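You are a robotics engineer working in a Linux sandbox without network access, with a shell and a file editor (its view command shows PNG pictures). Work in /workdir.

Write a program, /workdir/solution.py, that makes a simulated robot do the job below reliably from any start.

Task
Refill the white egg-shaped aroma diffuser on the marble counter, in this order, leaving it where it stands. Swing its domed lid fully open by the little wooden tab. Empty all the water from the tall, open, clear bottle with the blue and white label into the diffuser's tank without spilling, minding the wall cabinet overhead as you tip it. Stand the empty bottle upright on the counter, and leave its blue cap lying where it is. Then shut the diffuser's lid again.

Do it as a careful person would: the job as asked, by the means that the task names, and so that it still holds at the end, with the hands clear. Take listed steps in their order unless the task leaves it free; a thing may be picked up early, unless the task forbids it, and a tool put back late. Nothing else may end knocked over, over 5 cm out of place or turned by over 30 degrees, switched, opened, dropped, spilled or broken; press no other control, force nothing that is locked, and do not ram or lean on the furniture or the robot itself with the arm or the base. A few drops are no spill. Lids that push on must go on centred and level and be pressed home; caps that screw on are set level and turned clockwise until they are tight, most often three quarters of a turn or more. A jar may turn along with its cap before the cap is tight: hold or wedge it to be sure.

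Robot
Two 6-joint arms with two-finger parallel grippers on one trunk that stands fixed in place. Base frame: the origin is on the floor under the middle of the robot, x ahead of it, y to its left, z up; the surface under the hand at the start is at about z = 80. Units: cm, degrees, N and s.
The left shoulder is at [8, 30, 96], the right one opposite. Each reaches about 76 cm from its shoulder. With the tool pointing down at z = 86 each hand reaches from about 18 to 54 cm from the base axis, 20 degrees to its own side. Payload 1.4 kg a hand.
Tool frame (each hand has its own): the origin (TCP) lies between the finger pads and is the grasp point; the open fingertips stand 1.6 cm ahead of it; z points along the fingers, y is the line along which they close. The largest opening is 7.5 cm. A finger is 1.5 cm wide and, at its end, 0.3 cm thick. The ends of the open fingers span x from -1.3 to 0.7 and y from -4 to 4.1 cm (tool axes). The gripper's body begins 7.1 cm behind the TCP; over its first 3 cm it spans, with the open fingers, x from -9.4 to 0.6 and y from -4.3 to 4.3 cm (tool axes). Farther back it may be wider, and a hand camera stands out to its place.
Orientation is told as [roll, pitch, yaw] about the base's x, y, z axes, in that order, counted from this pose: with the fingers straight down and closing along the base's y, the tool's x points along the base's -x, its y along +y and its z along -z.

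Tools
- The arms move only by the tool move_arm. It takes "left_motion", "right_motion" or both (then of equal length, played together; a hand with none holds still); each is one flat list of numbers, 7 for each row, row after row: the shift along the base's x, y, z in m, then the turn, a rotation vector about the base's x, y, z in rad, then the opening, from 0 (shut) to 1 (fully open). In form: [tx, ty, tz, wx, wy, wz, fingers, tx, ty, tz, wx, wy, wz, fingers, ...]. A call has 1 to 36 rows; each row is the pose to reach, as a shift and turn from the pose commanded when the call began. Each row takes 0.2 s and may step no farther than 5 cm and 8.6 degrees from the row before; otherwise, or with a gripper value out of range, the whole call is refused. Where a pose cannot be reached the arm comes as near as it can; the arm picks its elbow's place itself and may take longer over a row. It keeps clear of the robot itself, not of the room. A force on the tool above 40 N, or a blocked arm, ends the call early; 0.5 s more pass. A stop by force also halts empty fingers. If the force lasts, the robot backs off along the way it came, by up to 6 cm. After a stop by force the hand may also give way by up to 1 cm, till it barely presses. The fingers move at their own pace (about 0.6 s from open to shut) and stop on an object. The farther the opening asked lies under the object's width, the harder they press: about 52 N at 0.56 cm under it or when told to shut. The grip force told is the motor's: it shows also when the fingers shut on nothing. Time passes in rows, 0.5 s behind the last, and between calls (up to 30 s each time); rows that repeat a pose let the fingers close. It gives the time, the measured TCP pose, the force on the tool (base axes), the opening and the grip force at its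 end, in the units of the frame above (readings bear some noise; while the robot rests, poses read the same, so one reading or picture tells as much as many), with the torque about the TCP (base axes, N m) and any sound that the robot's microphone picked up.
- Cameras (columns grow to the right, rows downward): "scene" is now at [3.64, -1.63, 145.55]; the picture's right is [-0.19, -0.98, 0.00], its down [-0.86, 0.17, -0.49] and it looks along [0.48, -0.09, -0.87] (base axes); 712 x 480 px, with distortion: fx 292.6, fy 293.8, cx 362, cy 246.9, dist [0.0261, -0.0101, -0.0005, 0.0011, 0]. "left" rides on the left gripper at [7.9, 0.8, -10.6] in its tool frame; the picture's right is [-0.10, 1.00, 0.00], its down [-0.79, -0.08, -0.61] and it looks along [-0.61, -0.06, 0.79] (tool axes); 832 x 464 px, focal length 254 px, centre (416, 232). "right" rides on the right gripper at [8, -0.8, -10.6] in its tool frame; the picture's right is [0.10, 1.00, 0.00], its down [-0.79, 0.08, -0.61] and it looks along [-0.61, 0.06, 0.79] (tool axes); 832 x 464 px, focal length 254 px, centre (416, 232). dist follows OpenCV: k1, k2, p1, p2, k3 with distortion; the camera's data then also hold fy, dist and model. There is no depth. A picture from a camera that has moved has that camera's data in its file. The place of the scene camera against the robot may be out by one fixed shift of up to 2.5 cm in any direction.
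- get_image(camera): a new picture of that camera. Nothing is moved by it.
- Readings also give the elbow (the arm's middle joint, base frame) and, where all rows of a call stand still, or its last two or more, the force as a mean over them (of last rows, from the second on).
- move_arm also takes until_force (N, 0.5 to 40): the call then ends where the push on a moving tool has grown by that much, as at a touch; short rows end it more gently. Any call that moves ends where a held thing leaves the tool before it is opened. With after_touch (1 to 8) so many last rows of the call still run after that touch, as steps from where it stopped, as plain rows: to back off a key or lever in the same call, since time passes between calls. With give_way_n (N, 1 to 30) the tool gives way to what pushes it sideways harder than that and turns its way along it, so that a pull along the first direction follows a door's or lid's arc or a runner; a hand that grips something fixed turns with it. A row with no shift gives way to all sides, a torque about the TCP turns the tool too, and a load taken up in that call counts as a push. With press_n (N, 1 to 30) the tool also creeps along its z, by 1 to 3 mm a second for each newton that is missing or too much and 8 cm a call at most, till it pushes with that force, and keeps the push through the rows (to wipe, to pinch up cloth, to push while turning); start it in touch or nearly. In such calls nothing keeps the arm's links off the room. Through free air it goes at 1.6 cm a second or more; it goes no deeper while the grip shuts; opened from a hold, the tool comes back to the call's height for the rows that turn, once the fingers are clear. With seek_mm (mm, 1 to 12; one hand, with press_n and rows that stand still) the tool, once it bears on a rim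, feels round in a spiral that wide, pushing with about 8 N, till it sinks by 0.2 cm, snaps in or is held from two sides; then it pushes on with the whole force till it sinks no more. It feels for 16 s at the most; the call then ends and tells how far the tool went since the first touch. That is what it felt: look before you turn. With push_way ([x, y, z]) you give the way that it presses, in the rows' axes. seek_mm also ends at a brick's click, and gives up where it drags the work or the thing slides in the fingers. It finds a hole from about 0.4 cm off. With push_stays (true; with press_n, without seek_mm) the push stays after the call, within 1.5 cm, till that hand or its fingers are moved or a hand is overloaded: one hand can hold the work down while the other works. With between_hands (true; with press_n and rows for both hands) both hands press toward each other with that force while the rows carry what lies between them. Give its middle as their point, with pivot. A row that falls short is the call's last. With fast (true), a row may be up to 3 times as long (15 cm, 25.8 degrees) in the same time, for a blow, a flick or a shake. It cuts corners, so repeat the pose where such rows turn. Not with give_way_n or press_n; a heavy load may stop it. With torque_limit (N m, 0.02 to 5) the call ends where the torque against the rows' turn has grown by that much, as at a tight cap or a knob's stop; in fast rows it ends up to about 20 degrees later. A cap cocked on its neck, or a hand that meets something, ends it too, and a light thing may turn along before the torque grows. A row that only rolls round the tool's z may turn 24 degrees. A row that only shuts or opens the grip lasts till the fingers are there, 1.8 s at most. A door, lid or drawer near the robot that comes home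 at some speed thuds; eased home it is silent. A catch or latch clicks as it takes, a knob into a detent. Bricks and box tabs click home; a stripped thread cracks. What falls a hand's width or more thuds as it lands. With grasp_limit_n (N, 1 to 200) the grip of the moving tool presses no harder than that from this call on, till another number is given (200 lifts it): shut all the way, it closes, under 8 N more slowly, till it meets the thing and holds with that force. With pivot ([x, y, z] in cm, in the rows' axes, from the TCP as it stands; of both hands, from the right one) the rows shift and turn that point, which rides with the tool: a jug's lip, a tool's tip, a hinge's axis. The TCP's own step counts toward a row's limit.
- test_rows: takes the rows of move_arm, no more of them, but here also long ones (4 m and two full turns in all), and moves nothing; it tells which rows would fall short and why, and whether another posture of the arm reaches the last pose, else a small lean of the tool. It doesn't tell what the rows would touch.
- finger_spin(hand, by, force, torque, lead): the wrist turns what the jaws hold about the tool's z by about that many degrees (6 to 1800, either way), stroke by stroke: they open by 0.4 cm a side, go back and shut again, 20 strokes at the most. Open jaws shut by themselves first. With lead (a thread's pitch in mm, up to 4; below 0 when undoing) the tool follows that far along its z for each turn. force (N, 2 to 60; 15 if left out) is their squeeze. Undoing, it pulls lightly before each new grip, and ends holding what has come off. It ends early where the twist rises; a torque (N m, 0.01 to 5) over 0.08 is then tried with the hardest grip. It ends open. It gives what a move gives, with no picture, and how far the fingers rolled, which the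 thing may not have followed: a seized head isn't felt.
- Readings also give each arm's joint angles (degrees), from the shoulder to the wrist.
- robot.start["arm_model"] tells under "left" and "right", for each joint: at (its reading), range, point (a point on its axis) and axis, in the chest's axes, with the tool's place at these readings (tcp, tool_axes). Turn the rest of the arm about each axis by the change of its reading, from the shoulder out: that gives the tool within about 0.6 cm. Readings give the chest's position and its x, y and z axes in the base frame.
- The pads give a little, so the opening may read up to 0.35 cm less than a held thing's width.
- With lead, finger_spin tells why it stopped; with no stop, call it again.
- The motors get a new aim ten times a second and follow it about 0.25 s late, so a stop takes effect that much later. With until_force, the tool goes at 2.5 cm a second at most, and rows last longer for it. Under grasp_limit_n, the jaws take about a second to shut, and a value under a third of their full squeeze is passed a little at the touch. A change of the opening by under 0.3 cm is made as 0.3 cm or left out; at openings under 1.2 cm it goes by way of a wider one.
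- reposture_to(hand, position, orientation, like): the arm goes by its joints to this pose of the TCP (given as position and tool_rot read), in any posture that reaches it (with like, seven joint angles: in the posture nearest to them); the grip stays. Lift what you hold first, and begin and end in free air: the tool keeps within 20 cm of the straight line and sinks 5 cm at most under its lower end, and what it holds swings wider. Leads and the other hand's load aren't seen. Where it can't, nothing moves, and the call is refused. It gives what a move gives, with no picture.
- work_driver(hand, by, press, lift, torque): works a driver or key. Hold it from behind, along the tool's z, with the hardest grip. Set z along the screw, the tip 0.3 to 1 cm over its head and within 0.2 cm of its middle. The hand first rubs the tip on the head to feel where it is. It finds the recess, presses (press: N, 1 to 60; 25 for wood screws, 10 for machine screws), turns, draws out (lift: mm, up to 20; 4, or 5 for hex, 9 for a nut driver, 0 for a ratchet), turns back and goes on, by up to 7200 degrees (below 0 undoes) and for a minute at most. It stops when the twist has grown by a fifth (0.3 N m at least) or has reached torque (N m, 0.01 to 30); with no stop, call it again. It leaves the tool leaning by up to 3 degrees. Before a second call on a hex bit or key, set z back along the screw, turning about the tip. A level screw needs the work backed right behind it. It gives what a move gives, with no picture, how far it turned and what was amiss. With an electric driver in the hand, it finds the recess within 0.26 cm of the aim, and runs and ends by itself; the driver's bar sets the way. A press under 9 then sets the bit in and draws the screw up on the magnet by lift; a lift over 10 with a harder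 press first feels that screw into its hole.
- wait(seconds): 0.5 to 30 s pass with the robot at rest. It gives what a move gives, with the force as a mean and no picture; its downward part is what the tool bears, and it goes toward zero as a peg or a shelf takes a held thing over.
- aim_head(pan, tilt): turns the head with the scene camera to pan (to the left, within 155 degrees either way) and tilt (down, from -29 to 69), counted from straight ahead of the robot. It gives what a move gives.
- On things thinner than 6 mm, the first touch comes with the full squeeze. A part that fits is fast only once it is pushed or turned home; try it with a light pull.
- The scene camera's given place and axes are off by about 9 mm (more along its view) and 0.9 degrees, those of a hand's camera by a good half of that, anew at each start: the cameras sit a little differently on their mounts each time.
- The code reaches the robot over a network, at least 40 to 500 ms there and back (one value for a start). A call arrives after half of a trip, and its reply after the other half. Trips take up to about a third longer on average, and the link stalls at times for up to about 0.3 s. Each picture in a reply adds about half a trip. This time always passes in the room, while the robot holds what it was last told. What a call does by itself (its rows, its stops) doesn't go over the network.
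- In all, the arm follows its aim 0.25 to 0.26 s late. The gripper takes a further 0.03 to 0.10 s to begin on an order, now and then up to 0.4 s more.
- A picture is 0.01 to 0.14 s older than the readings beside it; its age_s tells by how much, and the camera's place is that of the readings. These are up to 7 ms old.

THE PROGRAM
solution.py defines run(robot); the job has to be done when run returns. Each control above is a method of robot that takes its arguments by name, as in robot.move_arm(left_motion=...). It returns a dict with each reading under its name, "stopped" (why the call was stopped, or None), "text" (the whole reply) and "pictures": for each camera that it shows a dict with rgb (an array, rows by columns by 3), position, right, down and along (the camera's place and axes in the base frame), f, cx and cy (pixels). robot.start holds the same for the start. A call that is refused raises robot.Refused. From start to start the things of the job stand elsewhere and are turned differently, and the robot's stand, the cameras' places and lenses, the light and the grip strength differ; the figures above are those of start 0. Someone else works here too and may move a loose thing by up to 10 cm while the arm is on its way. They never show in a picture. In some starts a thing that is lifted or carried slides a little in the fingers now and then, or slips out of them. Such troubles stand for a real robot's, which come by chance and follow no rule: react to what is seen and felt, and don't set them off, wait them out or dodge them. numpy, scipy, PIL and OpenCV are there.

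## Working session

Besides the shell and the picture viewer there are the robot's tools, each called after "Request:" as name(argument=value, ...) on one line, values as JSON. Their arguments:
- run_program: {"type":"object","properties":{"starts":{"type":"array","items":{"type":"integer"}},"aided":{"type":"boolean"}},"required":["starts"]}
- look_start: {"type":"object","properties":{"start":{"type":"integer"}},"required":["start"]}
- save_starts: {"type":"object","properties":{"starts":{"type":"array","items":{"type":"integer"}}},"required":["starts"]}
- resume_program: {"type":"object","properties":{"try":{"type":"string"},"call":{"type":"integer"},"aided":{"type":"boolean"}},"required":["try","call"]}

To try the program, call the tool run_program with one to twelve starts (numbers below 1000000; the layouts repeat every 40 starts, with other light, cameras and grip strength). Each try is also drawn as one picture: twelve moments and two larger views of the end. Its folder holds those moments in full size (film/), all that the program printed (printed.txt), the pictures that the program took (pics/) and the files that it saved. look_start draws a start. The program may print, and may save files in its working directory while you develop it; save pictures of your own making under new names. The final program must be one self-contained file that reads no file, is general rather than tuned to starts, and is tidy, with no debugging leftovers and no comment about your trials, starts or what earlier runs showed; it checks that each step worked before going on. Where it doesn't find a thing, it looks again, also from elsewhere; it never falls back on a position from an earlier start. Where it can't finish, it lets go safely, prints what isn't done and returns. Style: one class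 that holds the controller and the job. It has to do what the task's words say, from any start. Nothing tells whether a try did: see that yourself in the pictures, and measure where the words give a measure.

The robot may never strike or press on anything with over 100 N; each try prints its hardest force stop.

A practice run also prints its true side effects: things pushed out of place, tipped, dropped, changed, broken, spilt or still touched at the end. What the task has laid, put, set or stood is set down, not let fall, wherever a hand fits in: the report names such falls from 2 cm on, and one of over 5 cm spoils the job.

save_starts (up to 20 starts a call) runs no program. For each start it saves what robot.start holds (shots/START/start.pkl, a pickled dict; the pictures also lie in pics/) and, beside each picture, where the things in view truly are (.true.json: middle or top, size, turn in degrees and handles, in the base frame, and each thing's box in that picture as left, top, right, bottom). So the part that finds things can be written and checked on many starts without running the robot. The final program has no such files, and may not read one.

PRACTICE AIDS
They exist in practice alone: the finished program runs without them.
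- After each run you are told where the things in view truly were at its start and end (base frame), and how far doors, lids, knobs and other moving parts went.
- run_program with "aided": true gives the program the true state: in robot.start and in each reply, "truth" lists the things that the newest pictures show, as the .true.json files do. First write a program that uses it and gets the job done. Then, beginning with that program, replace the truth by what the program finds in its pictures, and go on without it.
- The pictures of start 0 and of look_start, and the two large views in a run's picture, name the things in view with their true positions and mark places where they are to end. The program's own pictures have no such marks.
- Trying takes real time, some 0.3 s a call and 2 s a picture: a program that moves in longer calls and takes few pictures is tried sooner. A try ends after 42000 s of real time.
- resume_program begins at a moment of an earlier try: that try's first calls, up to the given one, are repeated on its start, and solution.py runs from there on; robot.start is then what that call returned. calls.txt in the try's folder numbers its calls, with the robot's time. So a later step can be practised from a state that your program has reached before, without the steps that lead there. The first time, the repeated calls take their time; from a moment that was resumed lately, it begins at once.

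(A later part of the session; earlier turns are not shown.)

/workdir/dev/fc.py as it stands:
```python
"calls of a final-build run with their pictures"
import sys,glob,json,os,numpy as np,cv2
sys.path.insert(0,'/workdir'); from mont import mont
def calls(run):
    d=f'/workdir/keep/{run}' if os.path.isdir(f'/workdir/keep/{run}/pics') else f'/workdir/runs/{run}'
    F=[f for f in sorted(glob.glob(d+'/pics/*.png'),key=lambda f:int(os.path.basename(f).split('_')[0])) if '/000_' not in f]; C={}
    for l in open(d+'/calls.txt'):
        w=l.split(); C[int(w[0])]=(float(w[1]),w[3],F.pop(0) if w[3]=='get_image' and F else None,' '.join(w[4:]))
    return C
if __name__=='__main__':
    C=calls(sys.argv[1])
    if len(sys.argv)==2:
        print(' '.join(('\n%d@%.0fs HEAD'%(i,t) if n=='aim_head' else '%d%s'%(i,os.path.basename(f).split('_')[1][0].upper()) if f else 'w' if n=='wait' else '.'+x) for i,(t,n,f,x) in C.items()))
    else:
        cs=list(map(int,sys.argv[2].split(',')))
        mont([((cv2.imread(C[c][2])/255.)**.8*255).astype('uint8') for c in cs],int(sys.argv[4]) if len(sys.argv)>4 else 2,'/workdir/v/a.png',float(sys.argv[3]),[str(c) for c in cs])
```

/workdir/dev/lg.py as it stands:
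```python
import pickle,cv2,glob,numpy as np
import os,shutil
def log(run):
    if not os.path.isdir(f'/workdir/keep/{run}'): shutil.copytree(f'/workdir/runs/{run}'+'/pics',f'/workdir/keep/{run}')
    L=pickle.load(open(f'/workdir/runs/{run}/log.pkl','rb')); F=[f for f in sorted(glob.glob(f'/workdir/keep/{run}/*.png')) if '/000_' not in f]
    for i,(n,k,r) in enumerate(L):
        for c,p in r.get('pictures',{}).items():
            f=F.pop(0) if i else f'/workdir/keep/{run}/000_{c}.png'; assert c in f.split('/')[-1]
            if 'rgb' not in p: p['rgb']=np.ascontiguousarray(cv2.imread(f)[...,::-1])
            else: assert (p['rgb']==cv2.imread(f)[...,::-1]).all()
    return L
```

Request:
run_program(starts=[121,131,126], aided=true)

```text
start 121: the program ran to its end; ended at 253 s after 200 calls; force stops 0; side effects: none; picture: runs/034_start121/film.png
truly, at the start (base frame, cm): aroma diffuser lid middle [68.7, -16.0, 92.0], turned to -0.0 degrees (shut 0.0, open 105.0); distilled water bottle middle [47.4, -13.7, 89.4], turned 29.0 degrees; aroma diffuser middle [68.6, -16.1, 85.5], turned 156.0 degrees; hair dryer middle [53.5, 36.5, 83.4], turned -99.0 degrees; distilled water bottle cap middle [28.0, -25.0, 80.8], turned 90.0 degrees; body lotion bottle middle [45.0, -51.5, 88.7], turned -100.0 degrees; hair dryer cord middle [63.2, 32.1, 82.2]; pegs drawer middle [42.0, -36.5, 63.9], slid to 0.0 (shut 0.0, open 39.0); hair spray can middle [65.0, -38.5, 89.8], turned -95.0 degrees; make-up brush middle [61.0, -47.7, 88.4], turned 85.0 degrees; straightener arm middle [40.2, 1.5, 85.1], turned to 9.0 degrees (shut 0.0, open 9.0); make-up brush middle [59.8, -51.7, 87.4], turned -169.0 degrees; hair spray can cap middle [65.0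, -38.5, 100.0], turned -95.0 degrees; hair straightener middle [42.3, 1.5, 82.1], turned -90.0 degrees; heat mat middle [42.0, 1.5, 80.2], turned -90.0 degrees; brush pot middle [61.0, -50.5, 84.8], turned 90.0 degrees
truly, at the end (base frame, cm): aroma diffuser lid middle [68.2, -16.7, 92.0], turned to -0.0 degrees (shut 0.0, open 105.0); distilled water bottle middle [45.5, -10.1, 89.4], turned 36.0 degrees; aroma diffuser middle [68.2, -16.8, 85.5], turned 165.0 degrees; dressing counter top [29.0, 63.5, 80.0], turned -90.0 degrees; distilled water bottle cap middle [28.0, -25.0, 80.8], turned 90.0 degrees; body lotion bottle pump middle [44.2, -51.4, 99.7], slid to -0.0 (shut 0.0, open 1.4); hair dryer middle [53.5, 36.5, 83.4], turned -99.0 degrees; body lotion bottle middle [45.0, -51.5, 88.7], turned -100.0 degrees; hair towel middle [30.2, 58.3, 80.3], its own corners [[22.3, 68.6, 80.3], [21.7, 48.9, 80.3], [37.5, 48.2, 80.3], [38.2, 67.8, 80.3]], 100% lying open; hair dryer switch middle [55.7, 40.6, 85.1], turned to -0.0 degrees (shut 0.0, open 50.0); straightener arm middle [40.2, 1.5, 85.1], turned to 9.0 degrees (shut 0.0, open 9.0); hair spray can cap middle [65.0, -38.5, 100.0], turned -95.0 degrees; make-up brush middle [61.0, -47.7, 88.4], turned 85.0 degrees; hair straightener middle [42.3, 1.5, 82.1], turned -90.0 degrees; heat mat middle [42.0, 1.5, 80.2], turned -90.0 degrees; make-up brush middle [59.8, -51.7, 87.4], turned -169.0 degrees
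truly, parts that move: aroma diffuser lid turns from 0 (shut) to 105 (open) degrees: -0 at the start, -0 to 102 on the way, -0 at the end; pegs drawer slides from 0 (shut) to 390 (open) mm: 0 at the start, 0 to 0 on the way, 0 at the end; straightener arm turns from 0 (shut) to 9 (open) degrees: 9 at the start, 9 to 9 on the way, 9 at the end; face cloths drawer slides from 0 (shut) to 390 (open) mm: 0 at the start, 0 to 0 on the way, 0 at the end; straightener key slides from 0 (shut) to 3 (open) mm: -0 at the start, -0 to -0 on the way, -0 at the end; body lotion bottle pump slides from 0 (shut) to 14 (open) mm: -0 at the start, -0 to -0 on the way, -0 at the end; hair dryer switch turns from 0 (shut) to 50 (open) degrees: -0 at the start, -0 to -0 on the way, -0 at the end; aroma diffuser key slides from 0 (shut) to 3 (open) mm: -0 at the start, -0 to -0 on the way, -0 at the end
look 11.72082702623376 (32, -45.0, 14.999999999999998, 80.0)
clock: 147.5
left_position: [62.06, 1.33, 92.68]
left_tool_rot: [-84.0, 17.7, 9.6]
left_contact_force: [-6.1, 1.1, 1.7]
left_torque: [0.03, 0.05, 0.06]
left_gripper_width: 7.5
left_grasp_force: 0.1
left_joint angles: [11.3, 77.0, 0.0, 42.4, -12.3, 19.8, 91.7]
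left_elbow: [33.21, 24.6, 101.89]
right_position: [63.72, -8.25, 98.34]
right_tool_rot: [67.3, 30.0, -40.2]
right_contact_force: [10.6, 2.0, -1.1]
right_torque: [-0.08, 0.0, -0.04]
right_gripper_width: 6.32
right_grasp_force: 16.8
right_joint angles: [5.9, 52.2, 0.0, 66.6, 3.4, 38.8, 95.9]
right_elbow: [28.71, -27.7, 112.2]
right joints allow a turn about the tool's z of: [20.0, -210.0]
chest position: [0.0, 0.01, 96.01]
chest axes: [[1.0, 0.0, 0.0], [0.0, 1.0, 0.0], [0.0, 0.0, 1.0]]
head pan, tilt: [-12.0, 50.0]
The diffuser is refilled and shut, and the bottle stands on the counter.

start 131: the program ran to its end; ended at 332 s after 198 calls; force stops 0; side effects: none; picture: runs/034_start131/film.png
truly, at the start (base frame, cm): aroma diffuser lid middle [65.9, -13.8, 92.0], turned to -0.0 degrees (shut 0.0, open 105.0); distilled water bottle middle [36.1, -1.0, 89.4], turned 8.0 degrees; aroma diffuser middle [65.8, -13.9, 85.5], turned 126.0 degrees; body lotion bottle middle [45.0, -41.5, 88.7], turned -100.0 degrees; body lotion bottle pump middle [44.2, -41.4, 99.7], slid to -0.0 (shut 0.0, open 1.4); straightener arm middle [40.2, 11.5, 85.1], turned to 9.0 degrees (shut 0.0, open 9.0); hair straightener middle [42.3, 11.5, 82.1], turned -90.0 degrees; distilled water bottle cap middle [28.0, -15.0, 80.8], turned 90.0 degrees; heat mat middle [42.0, 11.5, 80.2], turned -90.0 degrees; hair dryer middle [53.5, 46.5, 83.4], turned -99.0 degrees; make-up brush middle [59.8, -41.7, 87.4], turned -169.0 degrees; straightener key middle [53.0, 11.5, 84.1], slid to -0.0 (shut 0.0, open 0.3); brush pot middle [61.0, -40.5, 84.8], turned 90.0 degrees; pegs drawer middle [42.0, -26.5, 63.9], slid to 0.0 (shut 0.0, open 39.0); hair spray can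 middle [65.0, -28.5, 89.8], turned -95.0 degrees; face cloths drawer middle [42.0, 23.5, 63.9], slid to 0.0 (shut 0.0, open 39.0)
truly, at the end (base frame, cm): aroma diffuser lid middle [65.9, -13.8, 92.0], turned to -0.0 degrees (shut 0.0, open 105.0); distilled water bottle middle [36.5, -0.3, 89.4], turned 8.0 degrees; aroma diffuser middle [65.8, -13.9, 85.5], turned 126.0 degrees; body lotion bottle pump middle [44.2, -41.4, 99.7], slid to -0.0 (shut 0.0, open 1.4); body lotion bottle middle [45.0, -41.5, 88.7], turned -100.0 degrees; distilled water bottle cap middle [28.0, -15.0, 80.8], turned 90.0 degrees; straightener arm middle [40.2, 11.5, 85.1], turned to 9.0 degrees (shut 0.0, open 9.0); hair straightener middle [42.3, 11.5, 82.1], turned -90.0 degrees; heat mat middle [42.0, 11.5, 80.2], turned -90.0 degrees; hair dryer middle [53.5, 46.5, 83.4], turned -99.0 degrees; make-up brush middle [61.0, -37.7, 88.4], turned 85.0 degrees; make-up brush middle [59.8, -41.7, 87.4], turned -169.0 degrees; straightener key middle [53.0, 11.5, 84.1], slid to -0.0 (shut 0.0, open 0.3); hair spray can cap middle [65.0, -28.5, 100.0], turned -95.0 degrees; hair dryer switch middle [55.7, 50.6, 85.1], turned to -0.0 degrees (shut 0.0, open 50.0); brush pot middle [61.0, -40.5, 84.8], turned 90.0 degrees
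truly, parts that move: aroma diffuser lid turns from 0 (shut) to 105 (open) degrees: -0 at the start, -0 to 105 on the way, -0 at the end; body lotion bottle pump slides from 0 (shut) to 14 (open) mm: -0 at the start, -0 to -0 on the way, -0 at the end; straightener arm turns from 0 (shut) to 9 (open) degrees: 9 at the start, 9 to 9 on the way, 9 at the end; straightener key slides from 0 (shut) to 3 (open) mm: -0 at the start, -0 to -0 on the way, -0 at the end; pegs drawer slides from 0 (shut) to 390 (open) mm: 0 at the start, 0 to 0 on the way, 0 at the end; face cloths drawer slides from 0 (shut) to 390 (open) mm: 0 at the start, 0 to 0 on the way, 0 at the end; hair dryer switch turns from 0 (shut) to 50 (open) degrees: -0 at the start, -0 to -0 on the way, -0 at the end
look 110.2962254499344 (32, -20.0, 25.0, -59.99999999999999)
  TEXT 107 clock: 179.7
left_position: [37.4, -8.04, 94.6]
left_tool_rot: [52.8, 31.8, -114.8]
left_contact_force: [-0.7, 4.3, 1.4]
left_torque: [-0.01, 0.09, -0.03]
left_gripper_width: 7.49
left_grasp_force: 0.
no watch the left arm was held back on its way
clock: 185.8
left_position: [37.4, -8.05, 94.6]
left_tool_rot: [52.8, 31.8, -114.8]
left_contact_force: [-1.3, 4.2, 1.4]
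left_torque: [0.03, 0.08, -0.06]
left_gripper_width: 7.49
left_grasp_force: 0.1
left_joint angles: [69.1, 33.9, 0.0, 95.6, 16.4, 141.7, -78.7]
left_elbow: [12.01, 14.4, 117.94]
right_position: [64.82, -2.63, 96.87]
right_tool_rot: [48.4, 29.4, -66.8]
right_contact_force: [-13.9, -2.5, -1.5]
right_torque: [-0.03, -0.03, -0.07]
right_gripper_width: 6.34
right_grasp_force: 16.4
right_joint angles: [15.3, 50.2, 0.0, 62.3, 17.2, 64.8, 107.5]
right_elbow: [27.5, -24.1, 112.9]
right joints allow a turn about the tool's z of: [10.0, -90.0]
chest position: [0.0, 0.01, 95.97]
chest axes: [[1.0, 0.0, -0.0001], [0.0, 1.0, 0.0], [0.0001, 0.0, 1.0]]
head pan, tilt: [-11.9, 50.1]
The diffuser is refilled and shut, and the bottle stands on the counter.

start 126: the program ran to its end; ended at 239 s after 197 calls; force stops 0; side effects: none; picture: runs/034_start126/film.png
truly, at the start (base frame, cm): aroma diffuser lid middle [61.3, -9.4, 92.0], turned to -0.0 degrees (shut 0.0, open 105.0); distilled water bottle middle [43.8, -4.2, 89.4], turned 66.0 degrees; aroma diffuser middle [61.3, -9.5, 85.5], turned 167.0 degrees; body lotion bottle middle [45.0, -41.5, 88.7], turned -100.0 degrees; body lotion bottle pump middle [44.2, -41.4, 99.7], slid to -0.0 (shut 0.0, open 1.4); straightener arm middle [40.2, 11.5, 85.1], turned to 9.0 degrees (shut 0.0, open 9.0); hair straightener middle [42.3, 11.5, 82.1], turned -90.0 degrees; heat mat middle [42.0, 11.5, 80.2], turned -90.0 degrees; distilled water bottle cap middle [28.0, -15.0, 80.8], turned 90.0 degrees; hair dryer middle [53.5, 46.5, 83.4], turned -99.0 degrees; straightener key middle [53.0, 11.5, 84.1], slid to -0.0 (shut 0.0, open 0.3); brush pot middle [61.0, -40.5, 84.8], turned 90.0 degrees; pegs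 drawer middle [42.0, -26.5, 63.9], slid to 0.0 (shut 0.0, open 39.0); hair spray can middle [65.0, -28.5, 89.8], turned -95.0 degrees; face cloths drawer middle [42.0, 23.5, 63.9], slid to 0.0 (shut 0.0, open 39.0); hair dryer switch middle [55.7, 50.6, 85.1], turned to -0.0 degrees (shut 0.0, open 50.0)
truly, at the end (base frame, cm): aroma diffuser lid middle [61.1, -9.5, 92.0], turned to -0.0 degrees (shut 0.0, open 105.0); distilled water bottle middle [41.7, -0.5, 89.4], turned 28.0 degrees; aroma diffuser middle [61.1, -9.6, 85.5], turned 171.0 degrees; body lotion bottle pump middle [44.2, -41.4, 99.7], slid to -0.0 (shut 0.0, open 1.4); body lotion bottle middle [45.0, -41.5, 88.7], turned -100.0 degrees; distilled water bottle cap middle [28.0, -15.0, 80.8], turned 90.0 degrees; straightener arm middle [40.2, 11.5, 85.1], turned to 9.0 degrees (shut 0.0, open 9.0); hair straightener middle [42.3, 11.5, 82.1], turned -90.0 degrees; heat mat middle [42.0, 11.5, 80.2], turned -90.0 degrees; hair dryer middle [53.5, 46.5, 83.4], turned -99.0 degrees; make-up brush middle [59.8, -41.7, 87.4], turned -169.0 degrees; make-up brush middle [61.0, -37.7, 88.4], turned 85.0 degrees; straightener key middle [53.0, 11.5, 84.1], slid to -0.0 (shut 0.0, open 0.3); hair spray can cap middle [65.0, -28.5, 100.0], turned -95.0 degrees; hair dryer switch middle [55.7, 50.6, 85.1], turned to -0.0 degrees (shut 0.0, open 50.0); brush pot middle [61.0, -40.5, 84.8], turned 90.0 degrees
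truly, parts that move: aroma diffuser lid turns from 0 (shut) to 105 (open) degrees: -0 at the start, -0 to 105 on the way, -0 at the end; body lotion bottle pump slides from 0 (shut) to 14 (open) mm: -0 at the start, -0 to -0 on the way, -0 at the end; straightener arm turns from 0 (shut) to 9 (open) degrees: 9 at the start, 9 to 9 on the way, 9 at the end; straightener key slides from 0 (shut) to 3 (open) mm: -0 at the start, -0 to -0 on the way, -0 at the end; pegs drawer slides from 0 (shut) to 390 (open) mm: 0 at the start, 0 to 0 on the way, 0 at the end; face cloths drawer slides from 0 (shut) to 390 (open) mm: 0 at the start, 0 to 0 on the way, 0 at the end; hair dryer switch turns from 0 (shut) to 50 (open) degrees: -0 at the start, -0 to -0 on the way, -0 at the end; aroma diffuser key slides from 0 (shut) to 3 (open) mm: -0 at the start, -0 to -0 on the way, -0 at the end
clock: 142.1
left_position: [26.21, 31.46, 104.06]
left_tool_rot: [-0.2, -35.0, 4.2]
left_contact_force: [1.8, -1.5, 2.1]
left_torque: [0.0, -0.04, 0.04]
left_gripper_width: 0.0
left_grasp_force: 45.2
left_joint angles: [-4.3, -36.0, 0.0, 119.1, 61.9, 89.7, -0.1]
left_elbow: [-7.51, 28.99, 117.29]
right_position: [59.01, 0.41, 96.78]
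right_tool_rot: [40.5, 22.7, -70.8]
right_contact_force: [-5.9, -1.6, -2.2]
right_torque: [-0.06, -0.02, -0.05]
right_gripper_width: 6.48
right_grasp_force: 16.8
right_joint angles: [21.9, 41.0, 0.0, 71.5, 24.1, 74.8, 107.3]
right_elbow: [23.93, -22.81, 115.91]
right joints allow a turn about the tool's z of: [10.0, -230.0]
chest position: [-0.0, -0.0, 96.01]
chest axes: [[1.0, 0.0, 0.0], [0.0, 1.0, 0.0], [0.0, 0.0, 1.0]]
head pan, tilt: [-12.1, 49.9]
The diffuser is refilled and shut, and the bottle stands on the counter.
```

```bash
cd /workdir && for s in 121 131 126; do cp -r runs/034_start$s keep/; grep -h " pour \|SWEEP\|plan\|SETBACK\|survey" runs/034_start$s/notes.txt | cut -c1-220; echo; done; cat dev/im.py dev/ds2.py; cd dev; python fc.py 034_start121 | sed -n 4p;  python fc.py 034_start131 | sed -n 4p
```

```text
[12] survey r 0 lid -0.0 /0 D [68.6, -16.1, 85.5] 0 / [ 69.1 -16.6] B [47.4, -13.7, 89.4] 0 / [ 47.7 -14.   89.4] 0 w 0.0  sag0.0 wall 75.3 -64.0
[12] plan right None -1 6.7 [[8.0, 40.0, -48.0], [0.0, 16.0, -36.0]]
[78] survey r 0 lid 100.8 /100 D [68.2, -16.8, 85.5] 0 / [ 68.8 -17. ] B [47.4, -13.7, 89.4] 0 / [ 47.8 -13.8  89.4] 0 w 0.0  sag0.0 wall 75.2 -61.0
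[78] plan right 5.5 (array([7.4, 0. , 2.4]), [12.0, 7.0, 1.5])
[95] plan  3.2 [[10.0, -40.0, 0.0, 0.0], [0.0, -52.5, 0.3, -0.2], [-0.3, -57.5, 0.3, -0.0], [-2.8, -59.4, 1.1, -0.2], [-14.7, -52.5, 4.0, -1.0]]
[104] pour r 44 lid 100.8 /100 D [68.2, -16.8, 85.5] 0 / [ 68.5 -17.1] B [60.4, -9.3, 92.9] 45 / [60.  -9.7 93.5] 44 w 6.32 miss [ 0.1 -0.   0.1] sag0.7 
[109] pour r 68 lid 100.8 /100 D [68.2, -16.8, 85.5] 0 / [ 68.6 -17. ] B [61.0, -9.2, 94.1] 68 / [60.9 -9.4 94.4] 68 w 6.32 miss [-0.1  0.1 -0.3] sag1.1 
[113] SWEEP
[118] pour r 107 lid 100.8 /100 D [68.2, -16.8, 85.5] 0 / [ 68.6 -17. ] B [64.4, -8.5, 97.4] 106 / [64.2 -9.1 97.7] 107 w 6.32 miss [ 0.2 -0.3  0.5] sag0.9 
[124] pour r 127 lid 101.5 /100 D [68.2, -16.8, 85.5] 0 / [ 68.6 -17. ] B [63.8, -11.0, 105.5] 128 / [ 63.7 -11.7 105.7] 129 w 6.31 miss [-0.1 -0.   0.1] sag0.9 
[143] survey r 0 lid 101.9 /100 D [68.2, -16.8, 85.5] 0 / [ 68.  -17.2] B [45.5, -10.1, 89.4] 0 / [ 45.6 -10.4  89.4] 0 w 0.1  sag0.0 wall 74.8 -60.5
[143] plan right (2.0, 0.0) 0 0.9 [[8.0, 16.0, 0.0], [8.0, 16.0, 0.0]]
[200] survey r 0 lid -0.0 /1 D [68.2, -16.8, 85.5] 0 / [ 68.2 -17.2] B [45.5, -10.1, 89.4] 0 / [ 45.6 -10.4  89.4] 0 w 0.1  sag0.0 wall 74.8 -60.5

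[12] survey r 0 lid -0.0 /0 D [65.8, -13.9, 85.5] 0 / [ 67.1 -14.2] B [36.1, -1.0, 89.4] 0 / [36.9 -1.2 89.4] 0 w 0.0  sag0.0 wall 76.2 -51.5
[12] plan right None 1 3.2 [[-24.0, 16.0, -48.0], [-40.0, 8.0, -24.0]]
[75] survey r 0 lid 105.0 /103 D [65.8, -13.9, 85.5] 0 / [ 66.7 -13.8] B [36.1, -1.0, 89.4] 0 / [36.9 -1.1 89.4] 0 w 0.0  sag0.0 wall 75.8 -50.5
[75] plan right 7.8 (array([7.4, 0. , 2.4]), [84.0, 7.0, 1.5])
[92] plan  4.9 [[-10.0, -20.0, 0.0, 0.0], [-27.6, -48.2, 0.6, 0.3], [-32.2, -46.6, 0.6, -0.1], [-35.7, -43.2, 1.2, -0.2], [-33.1, -40.1, 3.5, 0.5]]
[99] pour r 44 lid 105.0 /104 D [65.8, -13.9, 85.5] 0 / [ 66.6 -13.9] B [61.0, -3.7, 94.1] 43 / [61.2 -3.3 94.5] 44 w 6.34 miss [-0.3  0.1 -0.2] sag0.8 
[104] pour r 68 lid 105.0 /104 D [65.8, -13.9, 85.5] 0 / [ 66.6 -13.8] B [63.0, -3.8, 94.9] 68 / [63.3 -3.6 95.4] 68 w 6.34 miss [0.3 0.  0.2] sag1.7 
[110] SWEEP
[115] pour r 107 lid 105.0 /104 D [65.8, -13.9, 85.5] 0 / [ 66.6 -13.8] B [64.3, -4.5, 97.2] 108 / [64.7 -4.5 97.5] 108 w 6.34 miss [ 0.1 -0.1  0.2] sag1.7 
[122] pour r 127 lid 105.0 /104 D [65.8, -13.9, 85.5] 0 / [ 66.6 -13.8] B [64.6, -6.7, 105.3] 129 / [ 65.   -6.9 105.8] 129 w 6.3 miss [ 0.1 -0.1  0.2] sag1.7 
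[141] survey r 0 lid 105.0 /104 D [65.8, -13.9, 85.5] 0 / [ 66.5 -14. ] B [36.5, -0.3, 89.4] 0 / [37.1 -0.5 89.4] 0 w 0.0  sag0.0 wall 75.6 -50.5
[141] plan right (2.0, 0.0) 0 0.8 [[-16.0, 24.0, 12.0], [-16.0, 24.0, 12.0]]
[198] survey r 0 lid -0.0 /1 D [65.8, -13.9, 85.5] 0 / [ 66.5 -14.1] B [36.5, -0.3, 89.4] 0 / [37.  -0.5 89.4] 0 w 0.0  sag0.0 wall 75.6 -50.5

[12] survey r 0 lid -0.0 /0 D [61.3, -9.5, 85.5] 0 / [62.1 -9.7] B [43.8, -4.2, 89.4] 0 / [44.4 -4.4 89.4] 0 w 0.0  sag0.0 wall 75.7 -50.5
[12] plan left None 0 1.2 [[-64.0, 8.0, -108.0], [-64.0, 8.0, -108.0]]
[77] survey r 0 lid 105.0 /103 D [61.0, -9.6, 85.5] 0 / [61.1 -9.5] B [43.8, -4.2, 89.4] 0 / [44.1 -4.2 89.4] 0 w 0.0  sag0.0 wall 74.9 -50.5
[77] plan right 3.9 (array([8.9, 0. , 2. ]), [60.0, 7.0, 1.5])
[97] plan  1.2 [[-10.0, -30.0, 0.0, 0.0], [-35.0, -39.6, 0.0, 0.0], [-39.2, -38.6, 0.2, 0.0], [-41.8, -36.4, 0.6, 0.0], [-42.2, -31.4, 2.6, 0.3]]
[105] pour r 44 lid 105.0 /103 D [61.0, -9.6, 85.5] 0 / [61.1 -9.5] B [53.0, -1.1, 91.7] 40 / [53.2 -1.1 91.6] 43 w 6.48 miss [0.  0.3 0.1] sag1.1 
[110] pour r 68 lid 105.0 /103 D [61.0, -9.6, 85.5] 0 / [61.1 -9.4] B [55.8, -0.4, 93.1] 65 / [56.  -0.2 93. ] 68 w 6.48 miss [0.1 0.  0.1] sag1.1 
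[112] SWEEP
[117] pour r 107 lid 105.0 /103 D [61.0, -9.6, 85.5] 0 / [61.1 -9.4] B [59.0, -0.7, 96.6] 104 / [59.2 -0.5 96.7] 107 w 6.48 miss [-0.1 -0.1 -0.1] sag1.1 
[121] pour r 127 lid 105.0 /103 D [61.0, -9.6, 85.5] 0 / [61.1 -9.4] B [59.7, -2.6, 105.7] 126 / [ 59.8  -2.5 105.8] 129 w 6.46 miss [0.2 0.1 0.2] sag1.1 
[140] survey r 0 lid 105.0 /104 D [61.0, -9.6, 85.5] 0 / [60.9 -9.6] B [41.7, -0.5, 89.4] 0 / [41.8 -0.5 89.4] 0 w 0.0  sag0.0 wall 74.8 -50.5
[140] plan right (2.0, 0.0) 0 0.7 [[8.0, 16.0, 0.0], [8.0, 16.0, 0.0]]
[197] survey r 0 lid -0.0 /1 D [61.1, -9.6, 85.5] 0 / [61.  -9.6] B [41.7, -0.5, 89.4] 0 / [41.8 -0.6 89.4] 0 w 0.0  sag0.0 wall 74.9 -50.5

"im.py scale run:call,call ... : logged pictures"
import sys,pickle,cv2,numpy as np; sys.path.insert(0,'/workdir'); from mont import mont; from lg import log
ims=[];lab=[]
for a in sys.argv[2:]:
    run,cs=a.split(':'); L=log(run)
    for c in map(int,cs.split(',')):
        while L[c][0]!='get_image': c+=1
        ims.append(np.ascontiguousarray(list(L[c][2]['pictures'].values())[0]['rgb'][...,::-1])); lab.append('%s %d %s'%(run,c,L[c][1]['camera']))
mont([((i/255.)**0.8*255).astype('uint8') for i in ims],2,'/workdir/v/a.png',float(sys.argv[1]),lab)
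"ds2.py runs: wet spots on the counter, seen from above, from the scene pictures before and after the pour"
from rf import *
import re,pickle
from lg import log
import core as m
def where(run):
    T=json.load(open(glob.glob('/workdir/shots/%d/pics/*scene.true.json'%(int(run.split('start')[1])%40))[0])); T=T if isinstance(T,list) else T['things']
    t=[t for t in T if t['name']=='aroma diffuser'][0]; return np.array(t['centre'])
def pair(run):
    if os.path.exists(f'/workdir/runs/{run}/log.pkl'):
        L=log(run); W=[i for i,(n,k,r) in enumerate(L) if n=='wait' and k['seconds']>1]; S=[i+1 for i,l in enumerate(L) if l[0]=='aim_head']; get=lambda k:L[k][2]['pictures']['scene']
    else:
        C=calls(run); W=[i for i,c in C.items() if c[1]=='wait'][1:]; S=[i+1 for i,c in C.items() if c[1]=='aim_head']; get=lambda k:pic(C[k][2])
    return get(max(s for s in S if s<W[0])),get(min(s for s in S if s>W[-1]))
if __name__=='__main__':
  ims=[];lab=[]
  for run in sys.argv[1:]:
    D=where(run); G=m.grid(D[0]+np.linspace(14,-24,280),D[1]+np.linspace(19,-19,280),[80.])[:,:,0]
    A,B=(np.log(m.map_coordinates(p['rgb'].astype(np.float32)[...,0],m.DiffuserRefill.project(m.SimpleNamespace(picture=p),(np.array(p['position']),np.column_stack([p['right'],p['down'],p['along']])),G).transpose(2,0,1)[::-1],order=3).clip(0)+20) for p in pair(run))
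    w=cv2.findTransformECC(A,B,np.eye(2,3,dtype=np.float32),cv2.MOTION_AFFINE,(3,30,1e-5),None,1)[1]; B=cv2.warpAffine(B,w,A.shape[::-1],flags=cv2.INTER_CUBIC|cv2.WARP_INVERSE_MAP,borderMode=cv2.BORDER_REPLICATE)
    d=cv2.GaussianBlur(B-A,(0,0),1.3); d-=np.median(d)
    ims.append(cv2.cvtColor(np.clip(d*1200+128,0,255).astype('uint8'),cv2.COLOR_GRAY2BGR)); lab.append(run[9:])
  mont(ims,6,'/workdir/v/a.png',1,lab)
75@85s HEAD 76S 77R 78L . . 81S . 83R . 85R . 87R . w 90R . . . 94R 95R . 97R 98R . 100R 101S 102L 103R . . 106R 107S 108L . . . 112L 113S . 115L 116L 117R 118S . 120L 121S . . w 125R . . 128R . 130R . . 133R . . . 137R . . 
72@105s HEAD 73S 74R 75L . . 78S . 80R . . 83R . 85R . w 88R . . 91R 92R . 94R 95R . 97R 98S 99L . 101R 102S 103L . . . . . 109L 110S . 112L 113L 114R 115S . 117L 118S . . . w 123R . . 126R . 128R . . 131R . . . 135R . . 
```

```bash
cd /workdir/dev && cat cr.py && python ds2.py 034_start121 034_start131 034_start126 033_start121 033_start131 033_start126 029_start81 029_start91 029_start113 033_start130 033_start127 033_start120 && cp ../v/a.png ../v/b.png && python cr.py 034_start121 112,115,116,120 68.2,-16.8,92 70 4 && cp ../v/a.png ../v/c.png && python cr.py 034_start131 109,112,113,117 65.8,-13.9,92 70 4 && python -c "
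import cv2,numpy as np
I=[cv2.imread('../v/%s.png'%n) for n in 'bca']; I=[cv2.resize(i,(1600,i.shape[0]*1600//i.shape[1])) for i in I]; cv2.imwrite('../v/a.png',np.vstack(I))"
```

```text
"cr.py run calls x,y,z half_cm cols: crops round a world point"
from fc import *
C=calls(sys.argv[1]); P=np.array(eval(sys.argv[3])); H=float(sys.argv[4]); ims=[];lab=[]; S=int(sys.argv[6]) if len(sys.argv)>6 else 400
for c in map(int,sys.argv[2].split(',')):
    f=C[c][2]; p=json.load(open(f[:-3]+'json')); l=(P-p['position'])@np.column_stack([p['right'],p['down'],p['along']]); u=p['f']*l[:2]/l[2]+[p['cx'],p['cy']]; sc=S/2/(p['f']*H/np.linalg.norm(l))
    im=cv2.warpAffine(cv2.imread(f),np.array([[sc,0,S/2-u[0]*sc],[0,sc,S/2-u[1]*sc]]),(S,S),flags=cv2.INTER_CUBIC); ims.append(((im/255.)**.8*255).astype('uint8')); lab.append('%d %s'%(c,f.split('_')[-1][:-4]))
mont(ims,int(sys.argv[5]),'/workdir/v/a.png',1,lab)[ WARN:0@0.271] global loadsave.cpp:275 findDecoder imread_('/workdir/keep/034_start121/000_scene.png'): can't open/read file: check file path/integrity
Traceback (most recent call last):
  File "/workdir/dev/ds2.py", line 19, in <module>
    A,B=(np.log(m.map_coordinates(p['rgb'].astype(np.float32)[...,0],m.DiffuserRefill.project(m.SimpleNamespace(picture=p),(np.array(p['position']),np.column_stack([p['right'],p['down'],p['along']])),G).transpose(2,0,1)[::-1],order=3).clip(0)+20) for p in pair(run))
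                                                                                                                                                                                                                                                                ~~~~^^^^^
  File "/workdir/dev/ds2.py", line 11, in pair
    L=log(run); W=[i for i,(n,k,r) in enumerate(L) if n=='wait' and k['seconds']>1]; S=[i+1 for i,l in enumerate(L) if l[0]=='aim_head']; get=lambda k:L[k][2]['pictures']['scene']
  File "/workdir/dev/lg.py", line 9, in log
    if 'rgb' not in p: p['rgb']=np.ascontiguousarray(cv2.imread(f)[...,::-1])
                                                     ~~~~~~~~~~~~~^^^^^^^^^^
TypeError: 'NoneType' object is not subscriptable
```

View /workdir/v/a.png

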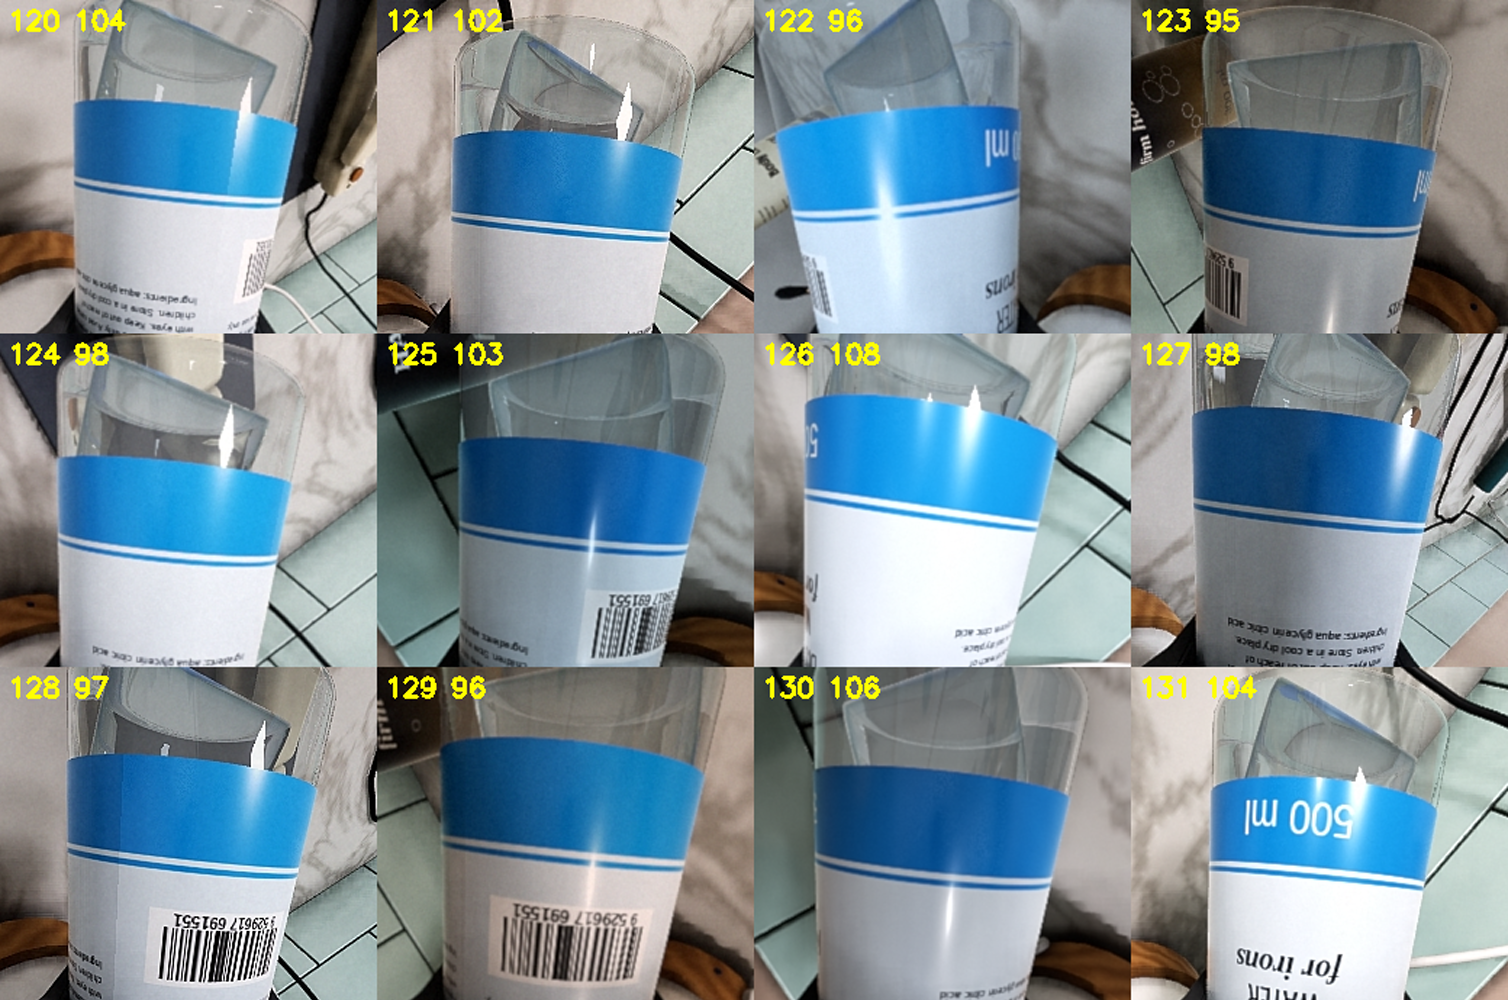

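```bash
cd /workdir/dev && cat lg.py; for s in 121 131 126; do (cd ../keep/034_start$s; ln -s pics/* . 2>/dev/null); done
python ds2.py 034_start121 034_start131 034_start126 033_start121 033_start131 033_start126 029_start81 029_start91 029_start113 033_start130 033_start127 033_start120 && cp ../v/a.png ../v/b.png && python cr.py 034_start121 112,115,116,120 68.2,-16.8,92 11 4 && cp ../v/a.png ../v/c.png && python cr.py 034_start131 109,112,113,117 65.8,-13.9,92 11 4 && python -c "
import cv2,numpy as np
I=[cv2.imread('../v/%s.png'%n) for n in 'bca']; I=[cv2.resize(i,(1600,i.shape[0]*1600//i.shape[1])) for i in I]; cv2.imwrite('../v/a.png',np.vstack(I))" && echo ok
```

```text
import pickle,cv2,glob,numpy as np
import os,shutil
def log(run):
    if not os.path.isdir(f'/workdir/keep/{run}'): shutil.copytree(f'/workdir/runs/{run}'+'/pics',f'/workdir/keep/{run}')
    L=pickle.load(open(f'/workdir/runs/{run}/log.pkl','rb')); F=[f for f in sorted(glob.glob(f'/workdir/keep/{run}/*.png')) if '/000_' not in f]
    for i,(n,k,r) in enumerate(L):
        for c,p in r.get('pictures',{}).items():
            f=F.pop(0) if i else f'/workdir/keep/{run}/000_{c}.png'; assert c in f.split('/')[-1]
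            if 'rgb' not in p: p['rgb']=np.ascontiguousarray(cv2.imread(f)[...,::-1])
            else: assert (p['rgb']==cv2.imread(f)[...,::-1]).all()
    return L
ok
```

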